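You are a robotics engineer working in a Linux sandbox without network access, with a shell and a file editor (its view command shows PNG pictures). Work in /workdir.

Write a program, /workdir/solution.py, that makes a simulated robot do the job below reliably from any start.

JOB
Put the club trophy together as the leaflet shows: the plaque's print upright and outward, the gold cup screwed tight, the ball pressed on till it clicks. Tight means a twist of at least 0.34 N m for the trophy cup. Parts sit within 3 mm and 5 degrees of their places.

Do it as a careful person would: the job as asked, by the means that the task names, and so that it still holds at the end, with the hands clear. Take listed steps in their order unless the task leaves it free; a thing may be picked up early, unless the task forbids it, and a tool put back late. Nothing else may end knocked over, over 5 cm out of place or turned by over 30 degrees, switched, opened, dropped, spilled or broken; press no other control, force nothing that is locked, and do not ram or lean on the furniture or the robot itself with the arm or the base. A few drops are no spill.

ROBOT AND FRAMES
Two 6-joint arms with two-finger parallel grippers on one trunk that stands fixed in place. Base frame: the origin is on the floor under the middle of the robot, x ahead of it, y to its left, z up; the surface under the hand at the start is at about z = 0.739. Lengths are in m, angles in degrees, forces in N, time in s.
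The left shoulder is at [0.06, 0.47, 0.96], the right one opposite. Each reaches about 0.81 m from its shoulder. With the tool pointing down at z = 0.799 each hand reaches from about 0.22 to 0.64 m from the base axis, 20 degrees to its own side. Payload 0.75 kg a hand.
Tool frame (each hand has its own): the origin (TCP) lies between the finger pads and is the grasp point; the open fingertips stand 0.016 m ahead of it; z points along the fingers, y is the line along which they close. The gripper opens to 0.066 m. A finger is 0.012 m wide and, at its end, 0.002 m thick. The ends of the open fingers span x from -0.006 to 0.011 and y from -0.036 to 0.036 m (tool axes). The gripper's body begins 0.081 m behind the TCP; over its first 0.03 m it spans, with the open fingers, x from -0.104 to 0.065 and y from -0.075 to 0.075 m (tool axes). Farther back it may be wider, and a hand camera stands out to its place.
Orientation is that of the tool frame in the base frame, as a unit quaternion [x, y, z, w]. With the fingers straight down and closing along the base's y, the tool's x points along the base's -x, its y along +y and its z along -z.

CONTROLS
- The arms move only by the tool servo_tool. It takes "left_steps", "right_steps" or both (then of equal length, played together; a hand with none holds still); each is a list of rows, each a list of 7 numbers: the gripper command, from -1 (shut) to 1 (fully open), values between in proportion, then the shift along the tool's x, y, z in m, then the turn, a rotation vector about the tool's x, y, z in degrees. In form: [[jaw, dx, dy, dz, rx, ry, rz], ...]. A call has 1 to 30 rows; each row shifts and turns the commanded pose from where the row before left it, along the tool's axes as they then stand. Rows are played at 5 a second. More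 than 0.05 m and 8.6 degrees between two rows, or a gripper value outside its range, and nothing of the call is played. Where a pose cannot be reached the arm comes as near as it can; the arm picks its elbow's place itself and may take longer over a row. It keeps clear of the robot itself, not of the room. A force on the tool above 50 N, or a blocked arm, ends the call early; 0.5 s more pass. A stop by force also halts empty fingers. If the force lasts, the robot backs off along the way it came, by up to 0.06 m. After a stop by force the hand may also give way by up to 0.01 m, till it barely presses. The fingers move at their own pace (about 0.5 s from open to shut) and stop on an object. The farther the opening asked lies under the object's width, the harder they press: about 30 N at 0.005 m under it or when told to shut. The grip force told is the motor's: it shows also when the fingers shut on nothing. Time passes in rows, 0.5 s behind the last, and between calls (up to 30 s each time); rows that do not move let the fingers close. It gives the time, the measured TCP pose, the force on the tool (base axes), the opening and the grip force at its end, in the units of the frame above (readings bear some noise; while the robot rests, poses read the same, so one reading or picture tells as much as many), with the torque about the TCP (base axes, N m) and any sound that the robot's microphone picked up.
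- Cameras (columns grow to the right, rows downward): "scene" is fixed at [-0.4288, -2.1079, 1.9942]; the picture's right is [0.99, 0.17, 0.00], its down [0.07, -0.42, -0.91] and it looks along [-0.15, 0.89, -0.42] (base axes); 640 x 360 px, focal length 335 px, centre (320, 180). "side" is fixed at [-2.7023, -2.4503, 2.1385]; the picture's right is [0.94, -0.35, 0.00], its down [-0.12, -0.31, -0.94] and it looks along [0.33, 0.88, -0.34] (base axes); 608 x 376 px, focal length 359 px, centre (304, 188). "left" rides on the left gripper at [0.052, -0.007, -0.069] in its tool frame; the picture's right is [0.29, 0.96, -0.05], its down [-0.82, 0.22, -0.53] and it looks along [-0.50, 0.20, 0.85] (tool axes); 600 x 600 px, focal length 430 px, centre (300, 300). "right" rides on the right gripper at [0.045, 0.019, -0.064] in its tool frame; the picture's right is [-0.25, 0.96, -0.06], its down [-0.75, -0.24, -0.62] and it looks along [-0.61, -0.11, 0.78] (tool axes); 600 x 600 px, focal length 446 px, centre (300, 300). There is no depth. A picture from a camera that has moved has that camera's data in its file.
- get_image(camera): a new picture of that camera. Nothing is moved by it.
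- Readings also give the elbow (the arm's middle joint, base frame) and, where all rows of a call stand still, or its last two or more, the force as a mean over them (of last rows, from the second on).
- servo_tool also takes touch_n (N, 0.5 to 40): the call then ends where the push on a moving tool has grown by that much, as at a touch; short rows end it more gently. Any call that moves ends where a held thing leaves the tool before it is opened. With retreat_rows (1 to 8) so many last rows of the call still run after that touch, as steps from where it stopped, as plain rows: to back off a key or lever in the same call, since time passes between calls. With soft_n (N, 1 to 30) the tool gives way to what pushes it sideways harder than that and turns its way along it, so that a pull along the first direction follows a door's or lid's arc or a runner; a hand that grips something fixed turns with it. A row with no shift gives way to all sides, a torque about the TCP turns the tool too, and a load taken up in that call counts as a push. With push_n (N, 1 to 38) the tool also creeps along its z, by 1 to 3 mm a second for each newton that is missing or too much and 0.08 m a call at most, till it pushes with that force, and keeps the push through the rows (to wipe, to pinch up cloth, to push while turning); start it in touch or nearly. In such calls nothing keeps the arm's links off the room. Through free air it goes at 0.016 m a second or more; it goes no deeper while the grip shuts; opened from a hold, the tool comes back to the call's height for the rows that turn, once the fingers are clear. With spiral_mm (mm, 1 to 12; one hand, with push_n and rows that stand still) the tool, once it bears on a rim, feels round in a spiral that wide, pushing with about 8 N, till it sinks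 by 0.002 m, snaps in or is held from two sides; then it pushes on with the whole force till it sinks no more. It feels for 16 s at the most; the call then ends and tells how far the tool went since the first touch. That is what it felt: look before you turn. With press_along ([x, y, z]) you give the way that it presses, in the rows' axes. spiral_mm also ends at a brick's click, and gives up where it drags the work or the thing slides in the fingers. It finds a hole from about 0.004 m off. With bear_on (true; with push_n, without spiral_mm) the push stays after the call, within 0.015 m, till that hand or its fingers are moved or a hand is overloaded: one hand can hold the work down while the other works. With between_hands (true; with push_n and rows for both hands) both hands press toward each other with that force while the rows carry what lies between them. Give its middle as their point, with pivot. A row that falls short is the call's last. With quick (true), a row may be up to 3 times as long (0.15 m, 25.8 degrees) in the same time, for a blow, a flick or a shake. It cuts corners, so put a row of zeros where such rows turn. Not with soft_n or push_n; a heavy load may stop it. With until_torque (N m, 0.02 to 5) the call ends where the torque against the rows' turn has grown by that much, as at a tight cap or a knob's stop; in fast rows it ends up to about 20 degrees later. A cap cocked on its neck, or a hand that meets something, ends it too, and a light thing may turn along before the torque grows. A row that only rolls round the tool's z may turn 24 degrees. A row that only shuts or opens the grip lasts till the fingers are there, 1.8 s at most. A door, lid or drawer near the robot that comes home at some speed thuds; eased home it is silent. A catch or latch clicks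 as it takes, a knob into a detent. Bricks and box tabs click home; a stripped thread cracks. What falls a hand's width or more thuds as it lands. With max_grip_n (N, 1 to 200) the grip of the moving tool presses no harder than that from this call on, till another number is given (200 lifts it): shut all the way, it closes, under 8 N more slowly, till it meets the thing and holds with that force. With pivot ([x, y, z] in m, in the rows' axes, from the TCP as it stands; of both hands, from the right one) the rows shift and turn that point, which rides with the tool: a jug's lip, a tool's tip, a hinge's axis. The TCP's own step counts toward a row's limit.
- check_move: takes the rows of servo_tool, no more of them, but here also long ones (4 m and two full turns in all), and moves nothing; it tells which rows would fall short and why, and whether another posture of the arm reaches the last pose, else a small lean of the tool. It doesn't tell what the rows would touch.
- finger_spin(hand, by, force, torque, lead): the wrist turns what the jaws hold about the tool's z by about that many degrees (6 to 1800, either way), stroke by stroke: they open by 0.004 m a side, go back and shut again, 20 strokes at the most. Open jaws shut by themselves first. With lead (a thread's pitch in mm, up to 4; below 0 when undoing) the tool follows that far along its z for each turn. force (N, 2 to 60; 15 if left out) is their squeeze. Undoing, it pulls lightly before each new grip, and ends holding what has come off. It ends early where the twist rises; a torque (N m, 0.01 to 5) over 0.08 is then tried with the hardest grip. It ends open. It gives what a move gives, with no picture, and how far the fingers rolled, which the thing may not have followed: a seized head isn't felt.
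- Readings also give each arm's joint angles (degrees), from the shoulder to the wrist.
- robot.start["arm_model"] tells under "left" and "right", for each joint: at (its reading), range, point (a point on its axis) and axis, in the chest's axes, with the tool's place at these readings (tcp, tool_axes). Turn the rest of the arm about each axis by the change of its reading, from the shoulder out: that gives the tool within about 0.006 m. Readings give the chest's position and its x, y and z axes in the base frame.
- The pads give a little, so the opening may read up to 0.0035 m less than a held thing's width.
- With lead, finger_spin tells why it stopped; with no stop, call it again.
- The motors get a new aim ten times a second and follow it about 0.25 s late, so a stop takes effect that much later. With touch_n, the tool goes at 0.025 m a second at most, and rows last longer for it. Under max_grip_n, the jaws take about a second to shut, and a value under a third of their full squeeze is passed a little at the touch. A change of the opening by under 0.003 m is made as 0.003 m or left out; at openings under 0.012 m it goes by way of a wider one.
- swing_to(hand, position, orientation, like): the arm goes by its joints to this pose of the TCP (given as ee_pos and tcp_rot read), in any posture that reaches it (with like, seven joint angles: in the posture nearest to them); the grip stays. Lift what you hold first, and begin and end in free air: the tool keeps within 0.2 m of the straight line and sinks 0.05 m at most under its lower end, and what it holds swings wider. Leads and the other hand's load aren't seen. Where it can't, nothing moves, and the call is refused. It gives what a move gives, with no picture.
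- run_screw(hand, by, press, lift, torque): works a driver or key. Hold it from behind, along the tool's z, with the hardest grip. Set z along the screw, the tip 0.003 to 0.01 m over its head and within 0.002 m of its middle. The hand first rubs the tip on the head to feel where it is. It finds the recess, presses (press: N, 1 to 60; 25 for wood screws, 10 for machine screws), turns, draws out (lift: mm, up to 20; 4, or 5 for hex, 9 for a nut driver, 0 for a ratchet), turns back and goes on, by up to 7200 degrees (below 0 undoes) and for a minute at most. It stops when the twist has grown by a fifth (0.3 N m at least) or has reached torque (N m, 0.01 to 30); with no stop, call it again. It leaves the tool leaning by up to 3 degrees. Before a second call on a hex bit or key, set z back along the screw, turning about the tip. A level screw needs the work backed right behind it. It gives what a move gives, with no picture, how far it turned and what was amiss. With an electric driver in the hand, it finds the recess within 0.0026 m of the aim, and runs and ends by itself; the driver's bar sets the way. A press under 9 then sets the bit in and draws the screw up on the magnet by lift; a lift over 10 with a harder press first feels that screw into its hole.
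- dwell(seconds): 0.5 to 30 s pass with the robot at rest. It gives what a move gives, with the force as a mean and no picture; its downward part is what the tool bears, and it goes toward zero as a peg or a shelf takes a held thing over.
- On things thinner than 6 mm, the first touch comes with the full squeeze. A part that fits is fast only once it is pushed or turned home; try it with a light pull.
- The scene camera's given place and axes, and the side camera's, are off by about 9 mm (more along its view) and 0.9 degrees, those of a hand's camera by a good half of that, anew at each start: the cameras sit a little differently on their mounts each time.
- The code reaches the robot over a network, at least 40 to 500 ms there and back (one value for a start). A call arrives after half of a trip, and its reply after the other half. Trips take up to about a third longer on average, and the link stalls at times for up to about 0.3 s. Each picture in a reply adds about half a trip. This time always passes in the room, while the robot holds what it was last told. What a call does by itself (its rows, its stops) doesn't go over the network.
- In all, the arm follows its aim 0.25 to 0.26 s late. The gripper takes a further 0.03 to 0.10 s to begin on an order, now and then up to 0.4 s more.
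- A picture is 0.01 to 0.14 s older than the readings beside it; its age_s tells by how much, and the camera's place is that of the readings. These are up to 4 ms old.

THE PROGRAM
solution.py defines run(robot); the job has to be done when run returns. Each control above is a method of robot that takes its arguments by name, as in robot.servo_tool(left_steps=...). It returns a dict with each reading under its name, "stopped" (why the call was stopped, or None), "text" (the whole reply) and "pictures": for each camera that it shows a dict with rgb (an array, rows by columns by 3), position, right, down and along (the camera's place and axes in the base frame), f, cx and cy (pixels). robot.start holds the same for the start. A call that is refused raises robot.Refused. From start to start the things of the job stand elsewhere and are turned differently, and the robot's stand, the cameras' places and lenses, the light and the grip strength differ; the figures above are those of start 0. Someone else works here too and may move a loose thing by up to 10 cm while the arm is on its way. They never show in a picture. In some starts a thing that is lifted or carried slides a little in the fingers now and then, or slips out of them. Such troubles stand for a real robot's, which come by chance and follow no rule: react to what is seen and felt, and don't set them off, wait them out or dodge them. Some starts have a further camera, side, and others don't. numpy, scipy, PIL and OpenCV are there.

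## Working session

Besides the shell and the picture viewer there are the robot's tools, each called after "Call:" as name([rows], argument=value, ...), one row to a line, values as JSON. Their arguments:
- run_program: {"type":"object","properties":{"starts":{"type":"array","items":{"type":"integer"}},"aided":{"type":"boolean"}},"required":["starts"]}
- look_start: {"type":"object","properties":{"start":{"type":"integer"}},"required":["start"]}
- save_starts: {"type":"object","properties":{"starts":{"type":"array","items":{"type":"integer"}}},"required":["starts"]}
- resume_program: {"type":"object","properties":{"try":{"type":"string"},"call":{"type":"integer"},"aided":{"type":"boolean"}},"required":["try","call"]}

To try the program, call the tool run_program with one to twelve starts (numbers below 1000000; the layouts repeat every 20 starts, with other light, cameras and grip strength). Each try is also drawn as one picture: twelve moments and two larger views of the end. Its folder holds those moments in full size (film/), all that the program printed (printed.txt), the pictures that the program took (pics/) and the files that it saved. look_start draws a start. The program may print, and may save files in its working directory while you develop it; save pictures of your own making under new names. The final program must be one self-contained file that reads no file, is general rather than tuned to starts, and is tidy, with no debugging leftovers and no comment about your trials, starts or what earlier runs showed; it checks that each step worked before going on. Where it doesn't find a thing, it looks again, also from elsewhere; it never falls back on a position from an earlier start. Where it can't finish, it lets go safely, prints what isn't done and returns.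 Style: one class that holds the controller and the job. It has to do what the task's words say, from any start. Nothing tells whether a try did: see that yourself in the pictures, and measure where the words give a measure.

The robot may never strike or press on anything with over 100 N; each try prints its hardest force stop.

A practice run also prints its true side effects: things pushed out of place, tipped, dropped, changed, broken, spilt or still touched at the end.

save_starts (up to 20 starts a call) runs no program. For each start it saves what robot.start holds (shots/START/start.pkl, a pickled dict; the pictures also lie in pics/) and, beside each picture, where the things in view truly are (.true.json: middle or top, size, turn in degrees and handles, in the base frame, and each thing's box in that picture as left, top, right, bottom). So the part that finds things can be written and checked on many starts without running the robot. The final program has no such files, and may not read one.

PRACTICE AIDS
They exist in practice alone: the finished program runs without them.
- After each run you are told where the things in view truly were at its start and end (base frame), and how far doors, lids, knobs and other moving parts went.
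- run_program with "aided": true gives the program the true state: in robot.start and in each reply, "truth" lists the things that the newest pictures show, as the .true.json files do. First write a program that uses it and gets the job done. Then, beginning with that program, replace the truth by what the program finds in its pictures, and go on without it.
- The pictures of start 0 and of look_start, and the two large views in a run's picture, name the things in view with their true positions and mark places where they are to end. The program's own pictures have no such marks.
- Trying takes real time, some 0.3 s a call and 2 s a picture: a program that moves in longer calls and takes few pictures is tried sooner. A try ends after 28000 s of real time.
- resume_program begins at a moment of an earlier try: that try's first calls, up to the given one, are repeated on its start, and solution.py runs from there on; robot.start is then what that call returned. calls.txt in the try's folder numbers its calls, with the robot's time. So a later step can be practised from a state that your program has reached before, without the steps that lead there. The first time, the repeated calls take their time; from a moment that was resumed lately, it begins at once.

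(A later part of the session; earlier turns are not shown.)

View /tmp/m0.png

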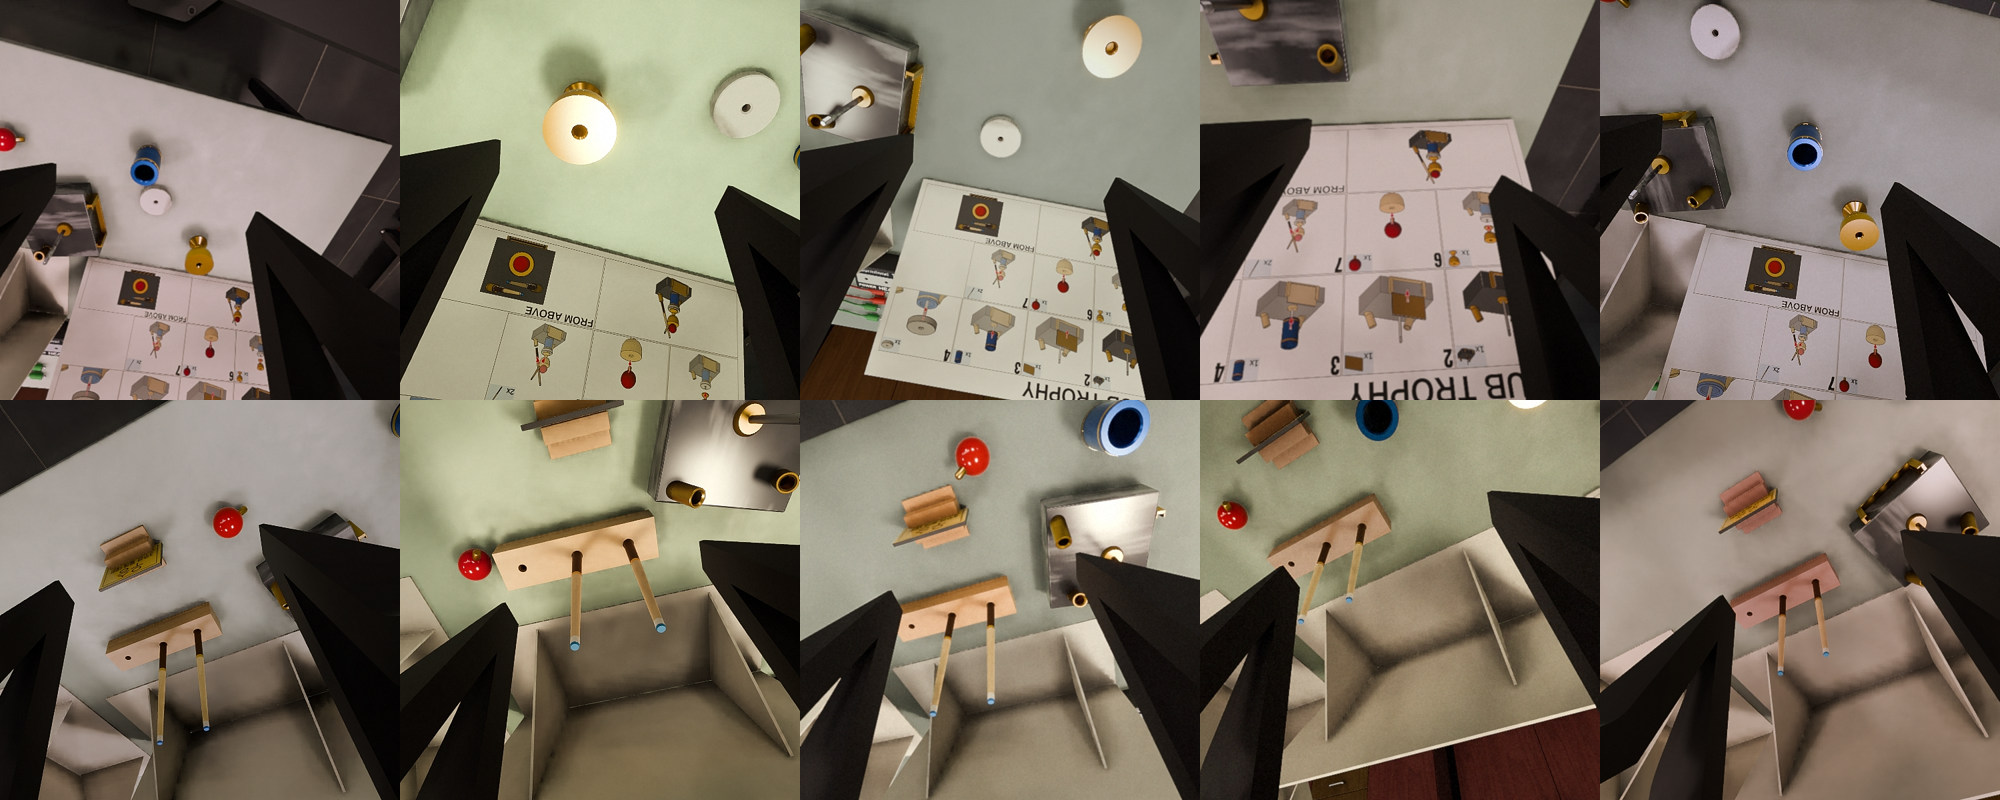

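View /tmp/m1.png

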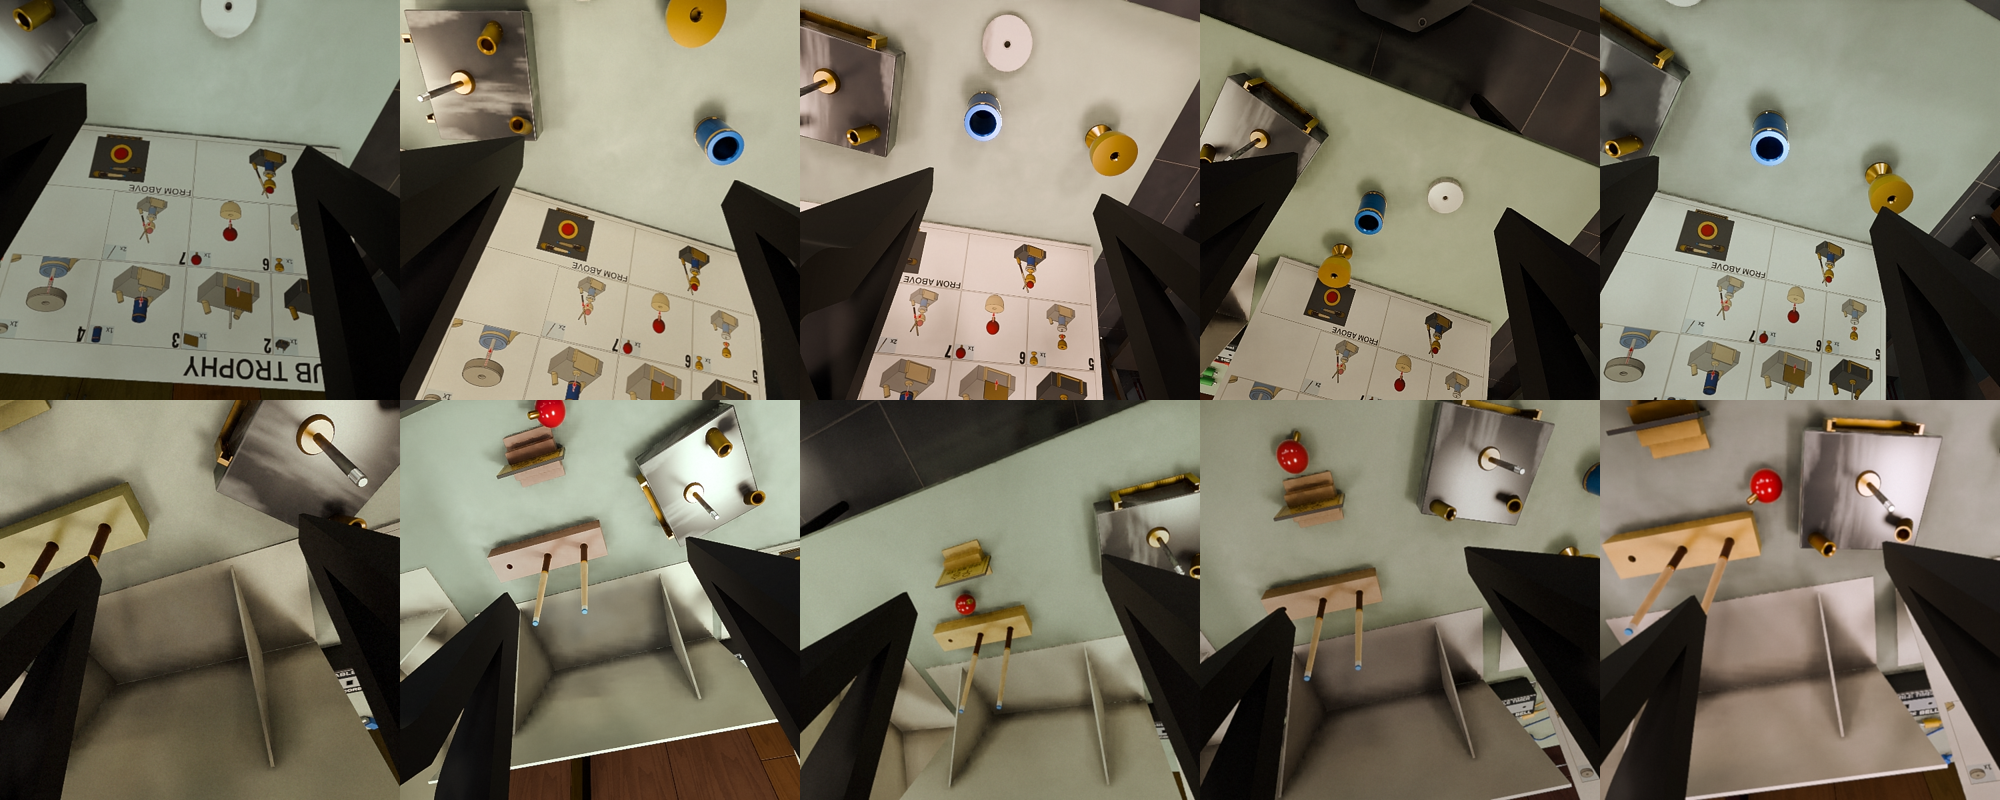

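```bash
cd /workdir; python3 -c "
import pickle,json,numpy as np
from scipy.spatial.transform import Rotation as R
np.set_printoptions(precision=3,suppress=True)
for s in range(0,20,2):
    d=pickle.load(open(f'shots/{s}/start.pkl','rb'))
    for h in ('left','right'):
        P=d['pictures'][h]; Rt=R.from_quat(d[h+'_tcp_rot']).as_matrix(); p=np.array(d[h+'_ee_pos'])
        print(s,h,Rt.T@(P['position']-p),Rt.T@P['right'],Rt.T@P['along'],P['f'])
    print(d['pictures']['scene']['position'],d['pictures']['scene']['f'], 'side' in d['pictures'], d['chest position'])
"
```

```text
0 left [ 0.052 -0.006 -0.069] [ 0.291  0.955 -0.052] [-0.495  0.197  0.846] 429.8
0 right [ 0.045  0.018 -0.064] [-0.255  0.965 -0.061] [-0.609 -0.111  0.786] 445.6
[-0.429 -2.108  1.994] 334.7 True [0.0, -0.0001, 0.96]
2 left [ 0.054 -0.013 -0.069] [0.211 0.977 0.038] [-0.58   0.094  0.809] 442.8
2 right [ 0.049  0.012 -0.066] [-0.205  0.978 -0.027] [-0.579 -0.099  0.809] 402.5
[-1.663 -1.99   1.829] 269.4 True [-0.0001, -0.0001, 0.9599]
4 left [ 0.046 -0.011 -0.066] [0.284 0.959 0.017] [-0.551  0.149  0.821] 482.7
4 right [ 0.057  0.01  -0.069] [-0.36   0.933 -0.019] [-0.563 -0.2    0.802] 431.1
[-0.281 -1.782  1.474] 257.4 True [0.0002, -0.0001, 0.9601]
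6 left [ 0.046 -0.017 -0.064] [ 0.215  0.977 -0.001] [-0.535  0.119  0.836] 429.2
6 right [ 0.053  0.011 -0.069] [-0.291  0.952 -0.092] [-0.621 -0.115  0.775] 445.9
[ 0.656 -0.39   1.873] 231.8 True [0.0, 0.0, 0.9599]
8 left [ 0.047 -0.012 -0.068] [0.253 0.966 0.054] [-0.523  0.09   0.848] 440.9
8 right [ 0.049  0.009 -0.065] [-0.298  0.948 -0.108] [-0.541 -0.075  0.838] 421.8
[ 0.75  -0.374  1.981] 215.7 True [0.0, 0.0, 0.9598]
10 left [ 0.045 -0.015 -0.066] [0.287 0.958 0.028] [-0.548  0.139  0.825] 413.7
10 right [ 0.052  0.018 -0.069] [-0.209  0.976  0.062] [-0.578 -0.175  0.797] 485.2
[-0.713 -1.764  1.788] 270.4 True [-0.0001, -0.0, 0.96]
12 left [ 0.051 -0.017 -0.068] [ 0.202  0.979 -0.028] [-0.594  0.145  0.792] 431.3
12 right [ 0.051  0.016 -0.067] [-0.306  0.949 -0.077] [-0.591 -0.126  0.797] 414.9
[ 0.257 -1.254  1.686] 320.7 True [-0.0002, -0.0001, 0.9599]
14 left [ 0.055 -0.008 -0.065] [0.295 0.955 0.009] [-0.509  0.149  0.848] 452.4
14 right [ 0.053  0.018 -0.067] [-0.315  0.947 -0.059] [-0.54  -0.128  0.832] 389.3
[0.733 0.446 2.216] 224.8 True [-0.0002, -0.0, 0.9599]
16 left [ 0.047 -0.007 -0.067] [0.318 0.947 0.046] [-0.587  0.158  0.794] 423.1
16 right [ 0.052  0.013 -0.067] [-0.236  0.972  0.003] [-0.518 -0.129  0.846] 483.3
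[0.695 1.307 2.291] 280.0 True [0.0, 0.0001, 0.96]
18 left [ 0.043 -0.017 -0.064] [0.329 0.942 0.068] [-0.625  0.164  0.763] 391.3
18 right [ 0.047  0.016 -0.07 ] [-0.262  0.963 -0.058] [-0.518 -0.09   0.851] 424.4
[0.741 0.557 2.215] 226.0 True [0.0001, 0.0002, 0.9599]
```

```bash
mkdir -p /workdir/dev; cd /workdir; cat > solution.py <<'EOF'
import numpy as np, pickle
from scipy.spatial.transform import Rotation as Rot
np.set_printoptions(precision=4,suppress=True,linewidth=200)
def run(robot):
    s=robot.start
    print([m for m in dir(robot) if not m.startswith('_')])
    T={t['name']:t for t in s['truth']}
    print(s['truth'])
    mount={}
    for h in ('left','right'):
        P=s['pictures'][h]; Rt=Rot.from_quat(s[h+'_tcp_rot']).as_matrix(); p=np.array(s[h+'_ee_pos'])
        mount[h]=(Rt.T@(P['position']-p),Rt.T@np.c_[P['right'],P['down'],P['along']])
    def view(h,target,dist,az,tilt):
        # tool down, camera looks toward azimuth az, extra tilt of tool
        R=Rot.from_euler('z',az,degrees=True).as_matrix()@Rot.from_euler('y',-tilt,degrees=True).as_matrix()@np.diag([-1.,1,-1])
        c,Rc=mount[h]
        cam=np.array(target)-dist*(R@Rc@np.array([0,-0.1,1]))
        p=cam-R@c
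        try:
            r=robot.swing_to(hand=h,position=list(p),orientation=list(Rot.from_matrix(R).as_quat()))
            print('swing',h,p,r['text'])
            r=robot.get_image(camera=h)
            print(r.keys(), r['text'])
        except robot.Refused as e: print('refused',p,e)
    view('left',[0.72,0.22,0.87],0.42,0,25)
    view('left',[0.74,0.30,0.9],0.25,0,20)
    view('left',[0.74,0.12,0.9],0.25,0,20)
    view('left',[0.70,0.30,0.82],0.25,0,20)
    view('left',[0.70,0.14,0.82],0.25,0,10)
    view('left',[0.538,0.235,0.77],0.17,0,25)
    view('left',[0.395,0.108,0.77],0.17,-60,25)
    view('left',[0.543,0.0,0.79],0.22,-70,20)
    view('left',[0.543,0.0,0.79],0.22,-70,-20)
    view('left',[0.35,0.3,0.77],0.35,0,0)
    view('right',[0.543,0.0,0.79],0.22,19,20)
    view('right',[0.424,-0.089,0.753],0.16,30,10)
    view('right',[0.427,-0.211,0.77],0.17,0,25)
    view('right',[0.557,-0.2,0.83],0.25,0,35)
    view('right',[0.427,-0.211,0.77],0.35,90,0)
    r=robot.servo_tool(right_steps=[[1,0,0,0.01,0,0,0]]*2)
    print(r.keys(),r['text'],r['pictures'].keys())
    r=robot.check_move(right_steps=[[1,0,0,0.01,0,0,0],[1,1,0,0,0,0,0]])
    print(r)
EOF
```

```text
(no output)
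```

Call:
run_program(starts=[0], aided=true)

```text
start 0: the program ran to its end; ended at 22 s after 29 calls; force stops 0; side effects: none; picture: runs/002_start0/film.png
truly, at the start (base frame, m): trophy base middle [0.543, 0.0, 0.798], turned -161.0 degrees; model cue middle [0.555, -0.18, 0.826], turned -86.0 degrees; model cue middle [0.559, -0.233, 0.826], turned -86.0 degrees; trophy column middle [0.395, 0.108, 0.768], turned 140.0 degrees; marble disc middle [0.466, 0.137, 0.745], turned 81.0 degrees; plaque middle [0.427, -0.211, 0.768], turned -86.0 degrees; trophy cup middle [0.538, 0.235, 0.768], turned 8.0 degrees; ball finial middle [0.424, -0.089, 0.753], turned 99.0 degrees
truly, at the end (base frame, m): trophy base middle [0.543, 0.0, 0.798], turned -161.0 degrees; model cue middle [0.555, -0.18, 0.826], turned -86.0 degrees; model cue middle [0.559, -0.233, 0.826], turned -86.0 degrees; trophy column middle [0.395, 0.108, 0.768], turned 140.0 degrees; marble disc middle [0.466, 0.137, 0.745], turned 81.0 degrees; plaque middle [0.427, -0.211, 0.768], turned -86.0 degrees; trophy cup middle [0.538, 0.235, 0.768], turned 8.0 degrees; ball finial middle [0.424, -0.089, 0.753], turned 99.0 degrees; wiring chart middle [0.742, -0.185, 0.867], turned 94.0 degrees; polisher leaflet middle [0.769, -0.521, 0.867], turned 4.0 degrees
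.007, -0.007]
left_contact_force: [4.2, -4.2, 1.6]
left_moment: [-0.13, -0.1, -0.01]
left_finger_gap: 0.0659
left_finger_force: 0.1
left_joint angles: [48.6, -9.2, 0.0, 110.3, 0.1, 80.0, 48.5]
left_elbow: [0.0669, 0.4621, 1.266]
right_ee_pos: [0.4147, -0.3523, 0.9764]
right_tcp_rot: [-0.706, 0.708, 0.005, -0.01]
right_contact_force: [3.8, 0.5, 1.0]
right_moment: [-0.1, 0.14, 0.02]
right_finger_gap: 0.0659
right_finger_force: 0.0
right_joint angles: [18.3, 5.6, 0.0, 99.3, 0.0, 76.5, -71.5]
right_elbow: [0.1441, -0.4421, 1.253]
right joints allow a turn about the tool's z of: [240.0, -100.0]
chest position: [0.0, -0.0001, 0.96]
chest axes: [[1.0, 0.0, 0.0], [0.0, 1.0, 0.0], [0.0, 0.0, 1.0]] dict_keys([])
{'stopped': None, 'text': 'right hand would fall short: row 2 (row 2: the arm is stretched; short by 0.439 m and 0.0 degrees; no clear posture reaches the last pose from here)', 'right hand would fall short': 'row 2 (row 2: the arm is stretched; short by 0.439 m and 0.0 degrees; no clear posture reaches the last pose from here)', 'truth': [{'name': 'trophy base', 'centre': [0.543, 0.0, 0.798], 'size': [0.126, 0.121, 0.119], 'yaw': -161.0, 'tilt': 0, 'foot_top_z': [0.739, 0.858]}, {'name': 'model cue', 'centre': [0.555, -0.18, 0.826], 'size': [0.01, 0.01, 0.164], 'yaw': -86.0, 'tilt': 0, 'foot_top_z': [0.744, 0.908]}, {'name': 'model cue', 'centre': [0.559, -0.233, 0.826], 'size': [0.01, 0.01, 0.164], 'yaw': -86.0, 'tilt': 0, 'foot_top_z': [0.744, 0.908]}, {'name': 'trophy column', 'centre': [0.395, 0.108, 0.768], 'size': [0.039, 0.039, 0.058], 'yaw': 140.0, 'tilt': 0, 'foot_top_z': [0.739, 0.797]}, {'name': 'marble disc', 'centre': [0.466, 0.137, 0.745], 'size': [0.052, 0.052, 0.012], 'yaw': 81.0, 'tilt': 0, 'foot_top_z': [0.739, 0.75]}, {'name': 'plaque', 'centre': [0.427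, -0.211, 0.768], 'size': [0.077, 0.004, 0.048], 'yaw': -86.0, 'tilt': 0, 'foot_top_z': [0.744, 0.792]}, {'name': 'trophy cup', 'centre': [0.538, 0.235, 0.768], 'size': [0.05, 0.05, 0.058], 'yaw': 8.0, 'tilt': 0, 'foot_top_z': [0.739, 0.797]}, {'name': 'ball finial', 'centre': [0.424, -0.089, 0.753], 'size': [0.032, 0.033, 0.043], 'yaw': 99.0, 'tilt': 66, 'foot_top_z': [0.729, 0.776]}, {'name': 'wiring chart', 'centre': [0.742, -0.185, 0.867], 'size': [0.406, 0.186, 0.256], 'yaw': 94.0, 'tilt': 0, 'foot_top_z': [0.739, 0.995]}, {'name': 'polisher leaflet', 'centre': [0.769, -0.521, 0.867], 'size': [0.406, 0.186, 0.256], 'yaw': 4.0, 'tilt': 0, 'foot_top_z': [0.739, 0.995]}], 'pictures': {}}
```

```bash
cd /workdir/runs/002_start0; ls . pics film; cat calls.txt | cut -c1-200; grep -n -E "swing|refused|dict_keys|^\[" printed.txt | cut -c1-400 | head -50; sed -n 3,26p printed.txt | cut -c1-300
```

```text
.:
calls.txt
film
film.png
pics
printed.txt
solution.py

film:
00_0s.png
01_0s.png
02_6s.png
03_6s.png
04_6s.png
05_12s.png
06_12s.png
07_18s.png
08_18s.png
09_18s.png
10_22s.png
11_22s.png

pics:
000_left.json
000_left.png
000_right.json
000_right.png
000_scene.json
000_scene.png
000_side.json
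000_side.png
002_left.json
002_left.png
004_left.json
004_left.png
007_left.json
007_left.png
011_left.json
011_left.png
013_left.json
013_left.png
015_left.json
015_left.png
019_left.json
019_left.png
021_right.json
021_right.png
023_right.json
023_right.png
025_right.json
025_right.png
028_right.json
028_right.png
030_right.json
030_right.png
1 1.1 s swing_to
2 1.2 s get_image
3 2.8 s swing_to
4 2.9 s get_image
5 4.8 s swing_to
6 4.8 s get_image
7 6.5 s swing_to
8 6.5 s get_image
9 8.4 s swing_to
10 8.5 s get_image
11 10.4 s swing_to
12 10.4 s get_image
13 12.4 s swing_to
14 12.4 s get_image
15 13.8 s swing_to
16 13.9 s get_image
17 15.2 s swing_to
18 15.3 s get_image
19 16.9 s swing_to
20 17.0 s get_image
21 18.0 s swing_to
22 18.1 s get_image
23 20.9 s swing_to
24 20.9 s get_image
25 22.0 s servo_tool
26 22.1 s check_move
1:['Refused', 'start']
2:[{'name': 'trophy base', 'centre': [0.543, 0.0, 0.798], 'size': [0.126, 0.121, 0.119], 'yaw': -161.0, 'tilt': 0, 'foot_top_z': [0.739, 0.858]}, {'name': 'model cue', 'centre': [0.555, -0.18, 0.826], 'size': [0.01, 0.01, 0.164], 'yaw': -86.0, 'tilt': 0, 'foot_top_z': [0.744, 0.908]}, {'name': 'model cue', 'centre': [0.559, -0.233, 0.826], 'size': [0.01, 0.01, 0.164], 'yaw': -86.0, 'tilt': 0, 'foo
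3:swing left [0.4793 0.1531 1.0979] t: 1.1
22:dict_keys(['stopped', 'text', 'taken', 'truth', 'pictures']) taken
23:swing left [0.6384 0.2627 1.0284] t: 2.8
42:dict_keys(['stopped', 'text', 'taken', 'truth', 'pictures']) taken
43:refused [0.6384 0.0827 1.0284] it found no way there; nothing moved
44:swing left [0.5984 0.2627 0.9484] t: 4.8
63:dict_keys(['stopped', 'text', 'taken', 'truth', 'pictures']) taken
64:refused [0.6223 0.1027 0.9641] it found no way there; nothing moved
65:swing left [0.486  0.2117 0.8379] t: 6.5
84:dict_keys(['stopped', 'text', 'taken', 'truth', 'pictures']) taken
85:swing left [0.3488 0.1414 0.8379] t: 8.4
104:dict_keys(['stopped', 'text', 'taken', 'truth', 'pictures']) taken
105:swing left [0.4853 0.0649 0.8973] t: 10.4
124:dict_keys(['stopped', 'text', 'taken', 'truth', 'pictures']) taken
125:refused [ 0.5153 -0.0177  0.9241] it found no way there; nothing moved
126:swing left [0.2571 0.2453 1.0153] t: 12.4
145:dict_keys(['stopped', 'text', 'taken', 'truth', 'pictures']) taken
146:swing right [ 0.4385 -0.0348  0.8798] t: 13.8
165:dict_keys(['stopped', 'text', 'taken', 'truth', 'pictures']) taken
166:swing right [ 0.3805 -0.1188  0.8161] t: 15.2
185:dict_keys(['stopped', 'text', 'taken', 'truth', 'pictures']) taken
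186:swing right [ 0.3515 -0.2142  0.8228] t: 16.9
205:dict_keys(['stopped', 'text', 'taken', 'truth', 'pictures']) taken
206:swing right [ 0.3996 -0.1962  0.8999] t: 18.0
225:dict_keys(['stopped', 'text', 'taken', 'truth', 'pictures']) taken
226:swing right [ 0.4145 -0.3532  1.0022] t: 20.9
245:dict_keys(['stopped', 'text', 'taken', 'truth', 'pictures']) taken
246:dict_keys(['stopped', 'text', 't', 'left_ee_pos', 'left_tcp_rot', 'left_contact_force', 'left_moment', 'left_finger_gap', 'left_finger_force', 'left_joint angles', 'left_elbow', 'right_ee_pos', 'right_tcp_rot', 'right_contact_force', 'right_moment', 'right_finger_gap', 'right_finger_force', 'right_joint angles', 'right_elbow', "right joints allow a turn about the tool's z of", 'chest position'
265:chest axes: [[1.0, 0.0, 0.0], [0.0, 1.0, 0.0], [0.0, 0.0, 1.0]] dict_keys([])
swing left [0.4793 0.1531 1.0979] t: 1.1
left_ee_pos: [0.4753, 0.153, 1.0894]
left_tcp_rot: [0.0, 0.979, 0.007, 0.204]
left_contact_force: [-6.0, 5.9, -3.4]
left_moment: [0.01, 0.09, 0.01]
left_finger_gap: 0.0659
left_finger_force: 0.0
left_joint angles: [43.6, 22.3, 0.0, 56.7, -16.5, 84.3, 42.7]
left_elbow: [0.1819, 0.3539, 1.2151]
right_ee_pos: [0.3321, -0.1238, 0.997]
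right_tcp_rot: [-0.001, 1.0, -0.005, -0.003]
right_contact_force: [-0.4, 0.7, 0.8]
right_moment: [-0.12, 0.05, 0.0]
right_finger_gap: 0.0659
right_finger_force: 0.1
right_joint angles: [51.8, 17.0, 0.0, 79.2, 0.0, 84.5, 51.7]
right_elbow: [0.149, -0.356, 1.229]
chest position: [0.0, -0.0001, 0.96]
chest axes: [[1.0, 0.0, 0.0], [0.0, 1.0, 0.0], [0.0, 0.0, 1.0]]
dict_keys(['stopped', 'text', 'taken', 'truth', 'pictures']) taken
swing left [0.6384 0.2627 1.0284] t: 2.8
left_ee_pos: [0.6365, 0.2621, 1.0249]
left_tcp_rot: [-0.002, 0.985, 0.003, 0.172]
left_contact_force: [-0.4, -0.9, 2.6]
```

```bash
cd /workdir; cat > dev/mont.py <<'EOF'
import sys,numpy as np
from PIL import Image,ImageDraw
# mont.py out cols size rot files...
out,cols,size,rot=sys.argv[1],int(sys.argv[2]),int(sys.argv[3]),int(sys.argv[4])
fs=sys.argv[5:]
rows=(len(fs)+cols-1)//cols
M=Image.new('RGB',(cols*size,rows*size))
for i,f in enumerate(fs):
    im=Image.open(f).convert('RGB').rotate(rot).resize((size,size),Image.LANCZOS)
    ImageDraw.Draw(im).text((4,4),'/'.join(f.split('/')[-3:]).replace('pics/',''),fill=(255,255,0))
    M.paste(im,(i%cols*size,i//cols*size))
M.save(out)
EOF
cd runs/002_start0/pics; python3 /workdir/dev/mont.py /tmp/a.png 2 900 180 002_left.png 004_left.png; python3 /workdir/dev/mont.py /tmp/b.png 3 600 180 011_left.png 013_left.png 015_left.png 021_right.png 023_right.png 025_right.png
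```

```text
(no output)
```

View /tmp/a.png

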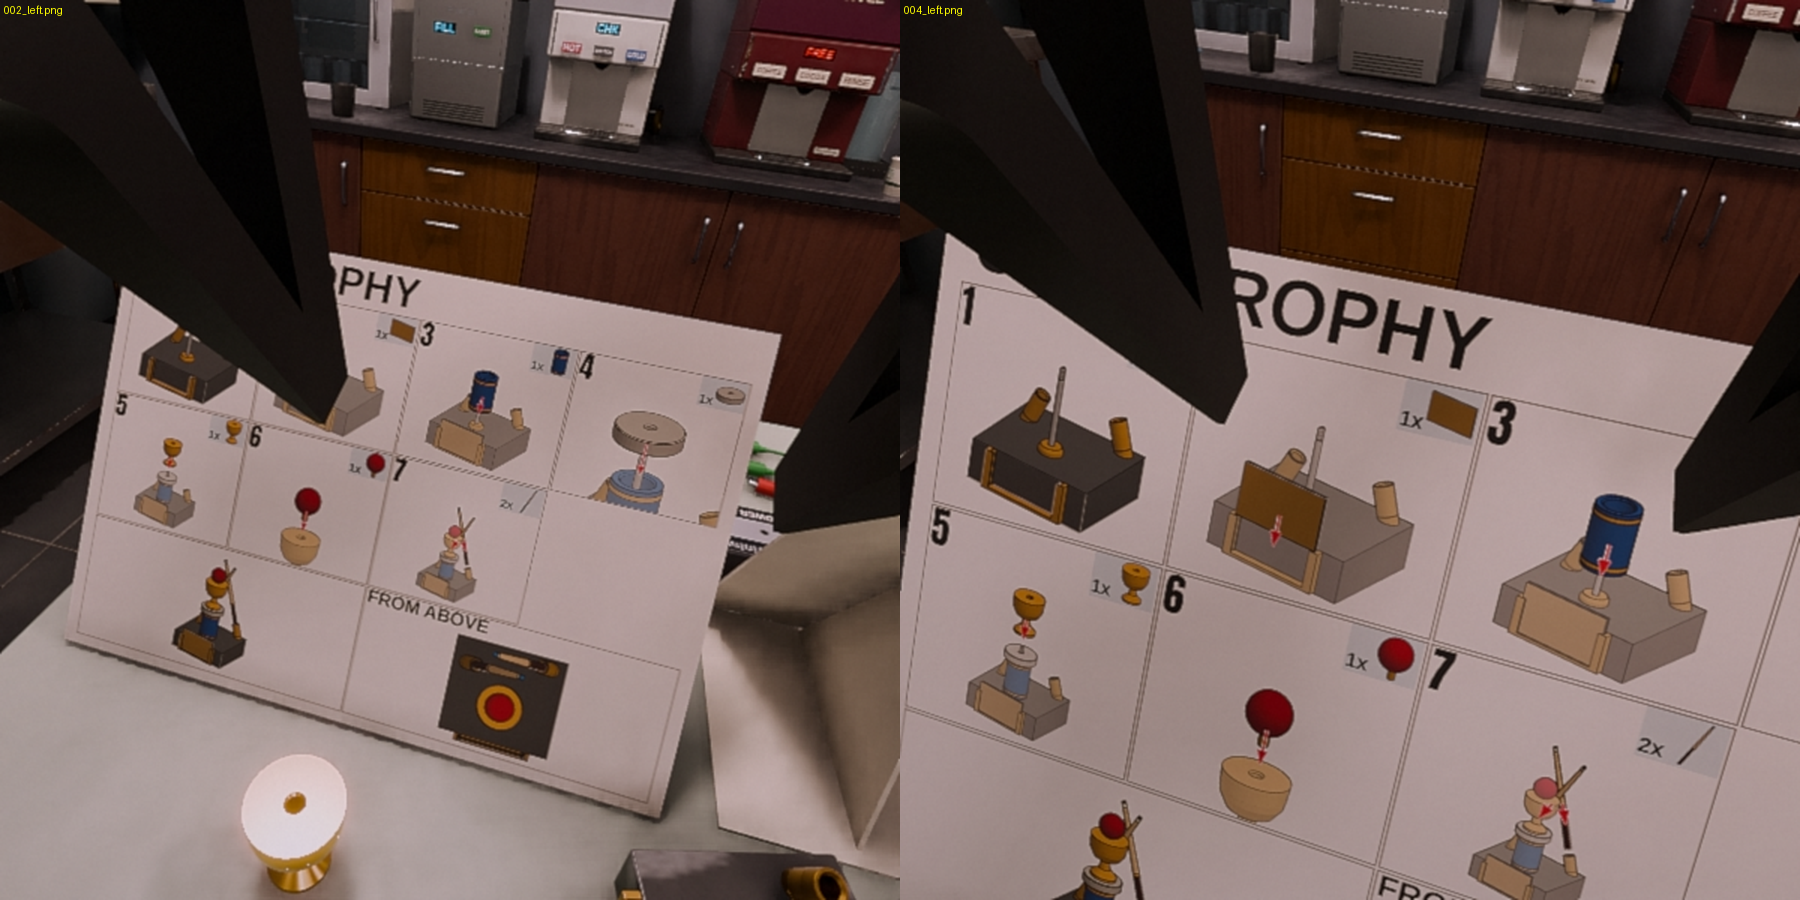

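View /tmp/b.png

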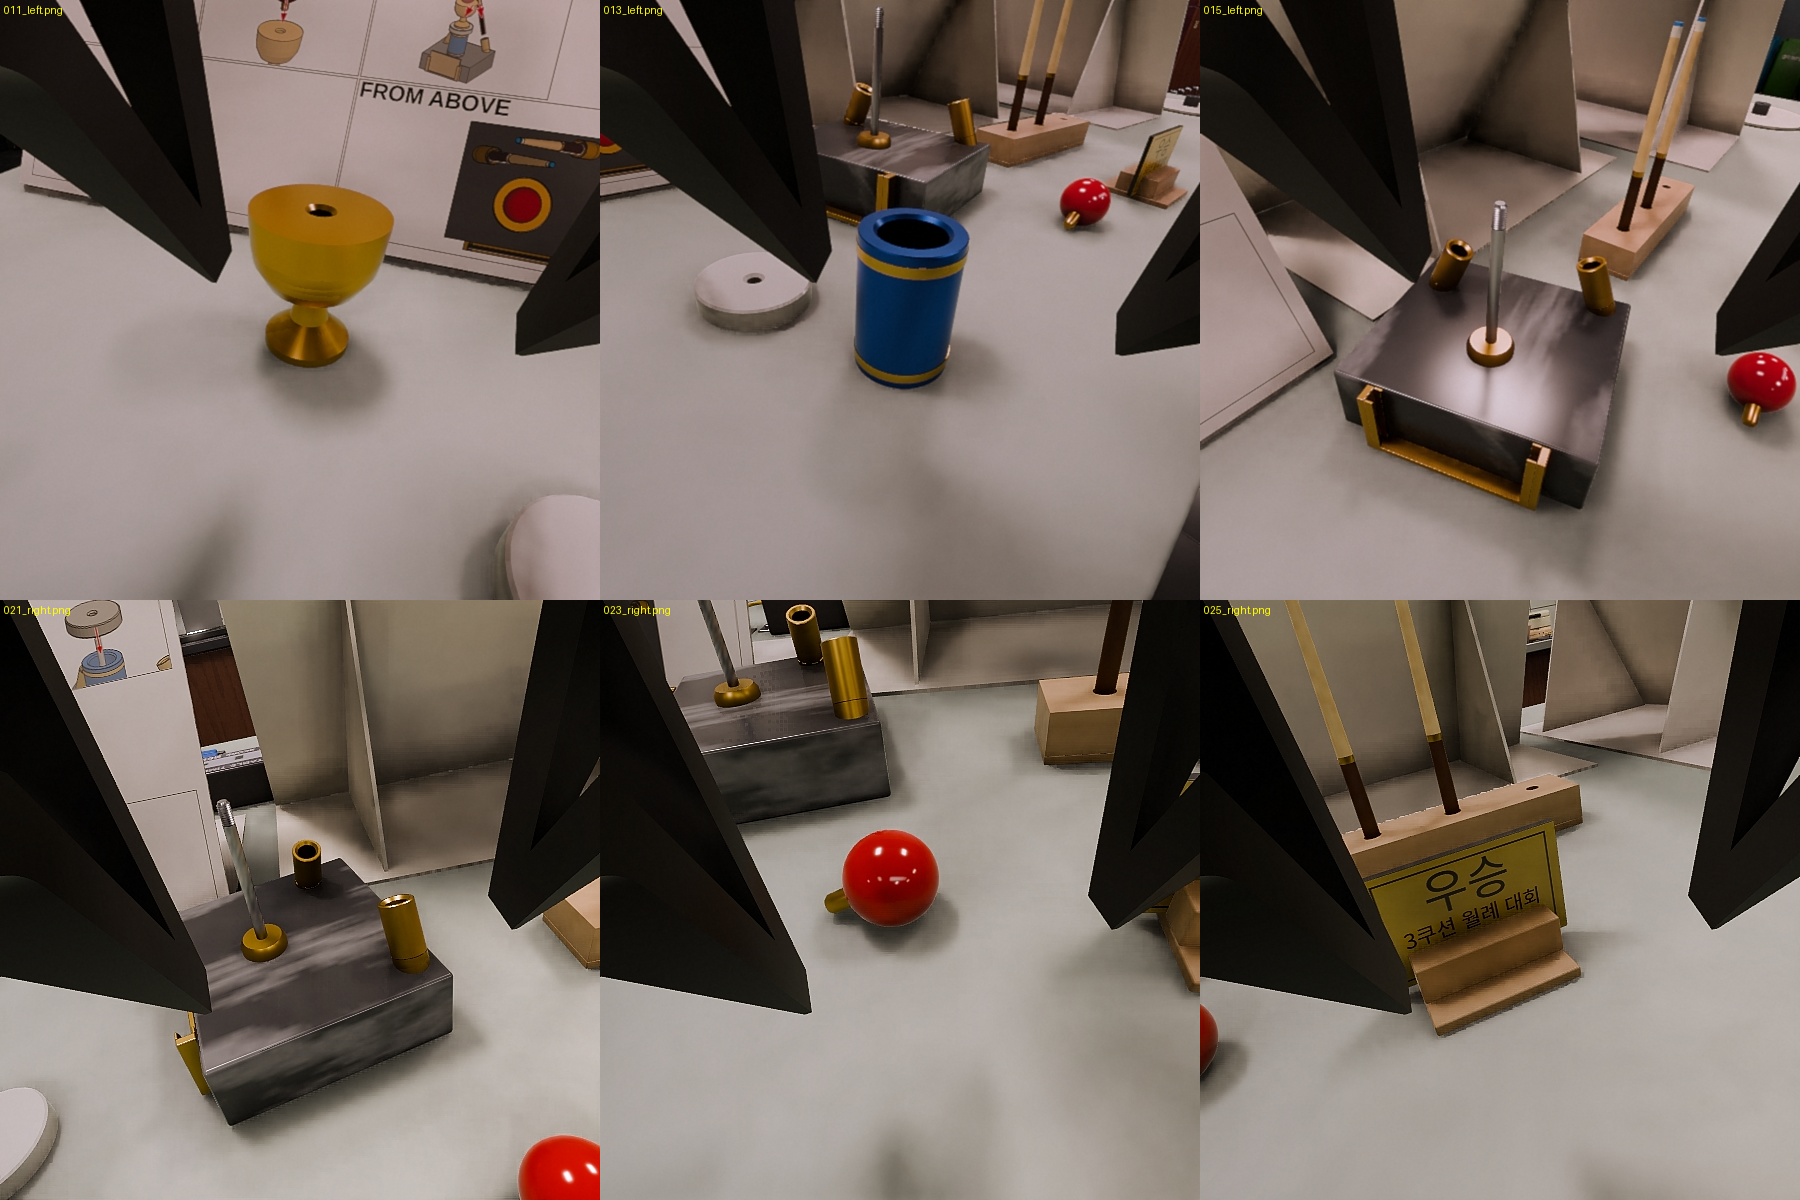

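Call:
save_starts(starts=[20,21,22,23,24,25,26,27,28,29,30,31,32,33,34,35,36,37,38,39])

```text
shots/20: start.pkl, pics/000_scene.true.json, pics/000_right.true.json, pics/000_left.true.json, pics/000_side.true.json
shots/21: start.pkl, pics/000_scene.true.json, pics/000_right.true.json, pics/000_left.true.json, pics/000_side.true.json
shots/22: start.pkl, pics/000_scene.true.json, pics/000_right.true.json, pics/000_left.true.json, pics/000_side.true.json
shots/23: start.pkl, pics/000_scene.true.json, pics/000_right.true.json, pics/000_left.true.json, pics/000_side.true.json
shots/24: start.pkl, pics/000_scene.true.json, pics/000_right.true.json, pics/000_left.true.json, pics/000_side.true.json
shots/25: start.pkl, pics/000_scene.true.json, pics/000_right.true.json, pics/000_left.true.json, pics/000_side.true.json
shots/26: start.pkl, pics/000_scene.true.json, pics/000_right.true.json, pics/000_left.true.json, pics/000_side.true.json
shots/27: start.pkl, pics/000_scene.true.json, pics/000_right.true.json, pics/000_left.true.json, pics/000_side.true.json
shots/28: start.pkl, pics/000_scene.true.json, pics/000_right.true.json, pics/000_left.true.json, pics/000_side.true.json
shots/29: start.pkl, pics/000_scene.true.json, pics/000_right.true.json, pics/000_left.true.json, pics/000_side.true.json
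shots/30: start.pkl, pics/000_scene.true.json, pics/000_right.true.json, pics/000_left.true.json, pics/000_side.true.json
shots/31: start.pkl, pics/000_scene.true.json, pics/000_right.true.json, pics/000_left.true.json, pics/000_side.true.json
shots/32: start.pkl, pics/000_scene.true.json, pics/000_right.true.json, pics/000_left.true.json, pics/000_side.true.json
shots/33: start.pkl, pics/000_scene.true.json, pics/000_right.true.json, pics/000_left.true.json, pics/000_side.true.json
shots/34: start.pkl, pics/000_scene.true.json, pics/000_right.true.json, pics/000_left.true.json, pics/000_side.true.json
shots/35: start.pkl, pics/000_scene.true.json, pics/000_right.true.json, pics/000_left.true.json, pics/000_side.true.json
shots/36: start.pkl, pics/000_scene.true.json, pics/000_right.true.json, pics/000_left.true.json, pics/000_side.true.json
shots/37: start.pkl, pics/000_scene.true.json, pics/000_right.true.json, pics/000_left.true.json, pics/000_side.true.json
shots/38: start.pkl, pics/000_scene.true.json, pics/000_right.true.json, pics/000_left.true.json, pics/000_side.true.json
shots/39: start.pkl, pics/000_scene.true.json, pics/000_right.true.json, pics/000_left.true.json, pics/000_side.true.json
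```

```bash
cd /workdir; cat > dev/kin.py <<'EOF'
import numpy as np
from scipy.spatial.transform import Rotation as Rot
def pose(R=np.eye(3),p=(0,0,0)):
    T=np.eye(4);T[:3,:3]=R;T[:3,3]=p;return T
def rot(v): return Rot.from_rotvec(v).as_matrix()
def inv(T): return pose(T[:3,:3].T,-T[:3,:3].T@T[:3,3])
J=[0,1,3,4,5,6]
def fk_model(m,q,chest):
    T=np.eye(4)
    for j in J:
        R=rot(np.array(m['axis'][j])/np.linalg.norm(m['axis'][j])*np.radians(q[j]-m['at'][j]));p=np.array(m['point'][j])
        T=T@pose(R,p-R@p)
    T=T@pose(np.array(m['tool_axes']).T,m['tcp']);T[:3,3]+=chest
    return T
def tool(r,h): return pose(Rot.from_quat(r[h+'_tcp_rot']).as_matrix(),r[h+'_ee_pos'])
def cam(P): return pose(Rot.from_matrix(np.c_[P['right'],P['down'],P['along']]).as_matrix(),P['position'])
def diff(A,B):
    return np.r_[(A[:3,3]-B[:3,3])*1000,np.degrees(Rot.from_matrix(A[:3,:3]@B[:3,:3].T).as_rotvec())]
EOF
python3 -c "
import sys;sys.path.insert(0,'dev')
from kin import *
import pickle,json,re
np.set_printoptions(precision=2,suppress=True,linewidth=200)
for s in (0,20,1,21,3,23):
    T=json.load(open(f'shots/{s}/pics/000_scene.true.json'))['things']
    print(s,[(t['name'][-6:],t['centre'],t['yaw'],t['tilt']) for t in T[:8]],T[0]['size'])
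for s in range(20,40):
    T={t['name']:t for t in json.load(open(f'shots/{s}/pics/000_scene.true.json'))['things']}
    print(s,T['trophy base']['centre'],T['trophy base']['yaw'],T['trophy base']['size'][0],[(T[k]['yaw'],T[k]['tilt']) for k in ('plaque','ball finial') if k in T],[t['tilt'] for t in T.values()])
d=pickle.load(open('shots/0/start.pkl','rb'))
txt=open('runs/002_start0/printed.txt').read()
for h in ('left','right'):
  for p,q,j in zip(*[re.findall(h+'_'+k+r': (\[.*\])',txt) for k in ('ee_pos','tcp_rot','joint angles')]):
    r={h+'_ee_pos':eval(p),h+'_tcp_rot':eval(q)}
    print(h,j,diff(tool(r,h),fk_model(d['arm_model'][h],eval(j),d['chest position'])))
" | uniq
```

```text
0 [('y base', [0.543, 0.0, 0.798], -161.0, 0), ('el cue', [0.555, -0.18, 0.826], -86.0, 0), ('el cue', [0.559, -0.233, 0.826], -86.0, 0), ('column', [0.395, 0.108, 0.768], 140.0, 0), ('e disc', [0.466, 0.137, 0.745], 81.0, 0), ('plaque', [0.427, -0.211, 0.768], -86.0, 0), ('hy cup', [0.538, 0.235, 0.768], 8.0, 0), ('finial', [0.424, -0.089, 0.753], 99.0, 66)] [0.126, 0.121, 0.119]
20 [('y base', [0.543, 0.0, 0.798], -161.0, 0), ('el cue', [0.555, -0.18, 0.826], -86.0, 0), ('el cue', [0.559, -0.233, 0.826], -86.0, 0), ('column', [0.395, 0.108, 0.768], 140.0, 0), ('e disc', [0.466, 0.137, 0.745], 81.0, 0), ('plaque', [0.427, -0.211, 0.768], -86.0, 0), ('hy cup', [0.538, 0.235, 0.768], 8.0, 0), ('finial', [0.424, -0.089, 0.753], 99.0, 66)] [0.126, 0.121, 0.119]
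1 [('y base', [0.357, -0.201, 0.797], -112.0, 0), ('el cue', [0.433, -0.325, 0.827], -94.0, 0), ('el cue', [0.428, -0.383, 0.827], -94.0, 0), ('column', [0.386, 0.24, 0.763], 86.0, 0), ('e disc', [0.363, 0.141, 0.738], -35.0, 0), ('plaque', [0.301, -0.344, 0.763], -94.0, 0), ('hy cup', [0.403, 0.001, 0.763], -138.0, 0), ('finial', [0.405, -0.498, 0.752], -44.0, 123)] [0.139, 0.133, 0.131]
21 [('y base', [0.357, -0.201, 0.797], -112.0, 0), ('el cue', [0.433, -0.325, 0.827], -94.0, 0), ('el cue', [0.428, -0.383, 0.827], -94.0, 0), ('column', [0.386, 0.24, 0.763], 86.0, 0), ('e disc', [0.363, 0.141, 0.738], -35.0, 0), ('plaque', [0.301, -0.344, 0.763], -94.0, 0), ('hy cup', [0.403, 0.001, 0.763], -138.0, 0), ('finial', [0.405, -0.498, 0.752], -44.0, 123)] [0.139, 0.133, 0.131]
3 [('y base', [0.353, 0.09, 0.795], 13.0, 0), ('el cue', [0.411, -0.259, 0.824], -85.0, 0), ('el cue', [0.415, -0.313, 0.824], -85.0, 0), ('column', [0.306, -0.186, 0.764], -160.0, 0), ('e disc', [0.259, 0.184, 0.74], -132.0, 0), ('plaque', [0.283, -0.295, 0.764], -85.0, 0), ('hy cup', [0.329, -0.048, 0.764], 8.0, 0), ('finial', [0.334, -0.402, 0.754], -35.0, 123)] [0.129, 0.124, 0.122]
23 [('y base', [0.353, 0.09, 0.795], 13.0, 0), ('el cue', [0.411, -0.259, 0.824], -85.0, 0), ('el cue', [0.415, -0.313, 0.824], -85.0, 0), ('column', [0.306, -0.186, 0.764], -160.0, 0), ('e disc', [0.259, 0.184, 0.74], -132.0, 0), ('plaque', [0.283, -0.295, 0.764], -85.0, 0), ('hy cup', [0.329, -0.048, 0.764], 8.0, 0), ('finial', [0.332, -0.401, 0.754], -35.0, 123)] [0.129, 0.124, 0.122]
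20 [0.543, 0.0, 0.798] -161.0 0.126 [(-86.0, 0), (99.0, 66)] [0, 0, 0, 0, 0, 0, 66, 0]
21 [0.357, -0.201, 0.797] -112.0 0.139 [(-94.0, 0), (-44.0, 123)] [0, 0, 0, 0, 0, 0, 123, 0, 0]
22 [0.458, 0.028, 0.805] 176.0 0.14 [(-85.0, 0), (125.0, 123)] [0, 0, 0, 0, 0, 0, 123, 0, 0]
23 [0.353, 0.09, 0.795] 13.0 0.129 [(-85.0, 0), (-35.0, 123)] [0, 0, 0, 0, 0, 0, 123, 0, 0]
24 [0.446, -0.043, 0.804] -68.0 0.127 [(-86.0, 0), (52.0, 66)] [0, 0, 0, 0, 0, 0, 66, 0, 0]
25 [0.383, 0.1, 0.812] -37.0 0.139 [(-83.0, 0)] [0, 0, 0, 0, 0, 0, 0]
26 [0.365, -0.008, 0.801] 13.0 0.135 [(-94.0, 0), (82.0, 123)] [0, 0, 0, 0, 0, 0, 123, 0]
27 [0.432, 0.017, 0.796] -90.0 0.133 [(-85.0, 0), (-51.0, 123)] [0, 0, 0, 0, 0, 0, 123]
28 [0.397, -0.069, 0.797] -113.0 0.126 [(-94.0, 0), (-34.0, 95)] [0, 0, 0, 0, 0, 0, 95, 0]
29 [0.37, -0.088, 0.801] -107.0 0.137 [(-95.0, 0), (109.0, 123)] [0, 0, 0, 0, 0, 0, 123, 0, 0]
30 [0.477, -0.041, 0.806] 123.0 0.131 [(-97.0, 0), (-164.0, 123)] [0, 0, 0, 0, 0, 0, 123]
31 [0.3, 0.057, 0.801] -7.0 0.13 [(-94.0, 0), (138.0, 66)] [0, 0, 0, 0, 0, 0, 66, 0, 0]
32 [0.409, -0.019, 0.81] 157.0 0.129 [(-92.0, 0), (-72.0, 66)] [0, 0, 0, 0, 0, 0, 66, 0, 0]
33 [0.472, 0.047, 0.79] -109.0 0.123 [(-94.0, 0), (118.0, 66)] [0, 0, 0, 0, 0, 0, 66, 0, 0]
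34 [0.362, -0.022, 0.801] 15.0 0.126 [(-91.0, 0), (24.0, 123)] [0, 0, 0, 0, 0, 0, 123, 0, 0]
35 [0.277, -0.082, 0.796] 166.0 0.137 [(-94.0, 0), (173.0, 123)] [0, 0, 0, 0, 0, 0, 123, 0, 0]
36 [0.475, 0.062, 0.794] 9.0 0.131 [(-89.0, 0), (-8.0, 66)] [0, 0, 0, 0, 0, 0, 66, 0]
37 [0.471, 0.066, 0.797] -72.0 0.125 [(-85.0, 0), (100.0, 66)] [0, 0, 0, 0, 0, 0, 66, 0, 0]
38 [0.418, -0.035, 0.813] -107.0 0.134 [(-86.0, 0), (-113.0, 123)] [0, 0, 0, 0, 0, 0, 123, 0]
39 [0.313, 0.009, 0.803] 166.0 0.137 [(-86.0, 0), (-48.0, 123)] [0, 0, 0, 0, 0, 0, 123, 0, 0]
left [43.6, 22.3, 0.0, 56.7, -16.5, 84.3, 42.7] [ 0.17  0.3   0.45  0.07 -0.08  0.09]
left [22.3, 52.1, 0.0, 15.3, -7.7, 94.4, 20.7] [ 0.02 -0.28  0.39  0.02 -0.1  -0.03]
left [23.7, 36.6, 0.0, 64.4, -8.9, 64.6, 26.4] [-0.18 -0.14  0.44 -0.09 -0.02 -0.07]
left [37.0, 29.6, 0.0, 99.8, -25.9, 35.9, 56.3] [ 0.12 -0.21  0.61 -0.09 -0.04  0.04]
left [46.0, 18.7, 0.0, 118.1, 15.4, 21.7, -27.2] [-0.06  0.58 -0.34  0.09  0.09  0.08]
left [40.4, 39.5, 0.0, 65.1, 11.3, 59.5, -33.7] [-0.43  0.51 -0.82 -0.06  0.11  0.04]
left [48.5, -9.1, 0.0, 110.2, 0.2, 80.0, 48.3] [-0.2   0.19  0.16 -0.01 -0.02  0.  ]
left [48.6, -9.2, 0.0, 110.3, 0.1, 80.0, 48.5] [-0.41  0.41  0.04  0.04  0.05  0.04]
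left [48.6, -9.2, 0.0, 110.3, 0.1, 80.0, 48.5] [-0.41  0.31  0.04  0.04  0.05  0.04]
right [51.8, 17.0, 0.0, 79.2, 0.0, 84.5, 51.7] [-0.37  0.2  -0.36 -0.02 -0.05  0.06]
right [51.8, 17.0, 0.0, 79.2, 0.0, 84.5, 51.7] [-0.37  0.3  -0.36 -0.02 -0.05  0.06]
right [52.6, 38.6, 0.0, 69.9, -12.9, 56.9, 39.7] [-0.37  0.08 -0.79 -0.14  0.07 -0.01]
right [49.2, 32.4, 0.0, 96.2, -4.9, 44.8, 22.6] [ 0.04  0.   -0.05  0.   -0.05  0.02]
right [50.8, 17.3, 0.0, 124.4, -40.0, 30.5, 83.9] [ 0.02 -0.15 -0.35 -0.07  0.03 -0.02]
right [50.8, 12.9, 0.0, 116.8, -45.1, 38.3, 83.6] [-0.14  0.24 -0.02  0.1  -0.05 -0.04]
right [18.4, 5.6, 0.0, 97.4, -0.1, 79.5, -71.5] [ 0.1   0.23 -0.32  0.03  0.09 -0.04]
right [18.3, 5.6, 0.0, 99.3, 0.0, 76.5, -71.5] [ 0.04  0.47  0.46 -0.01 -0.12  0.09]
```

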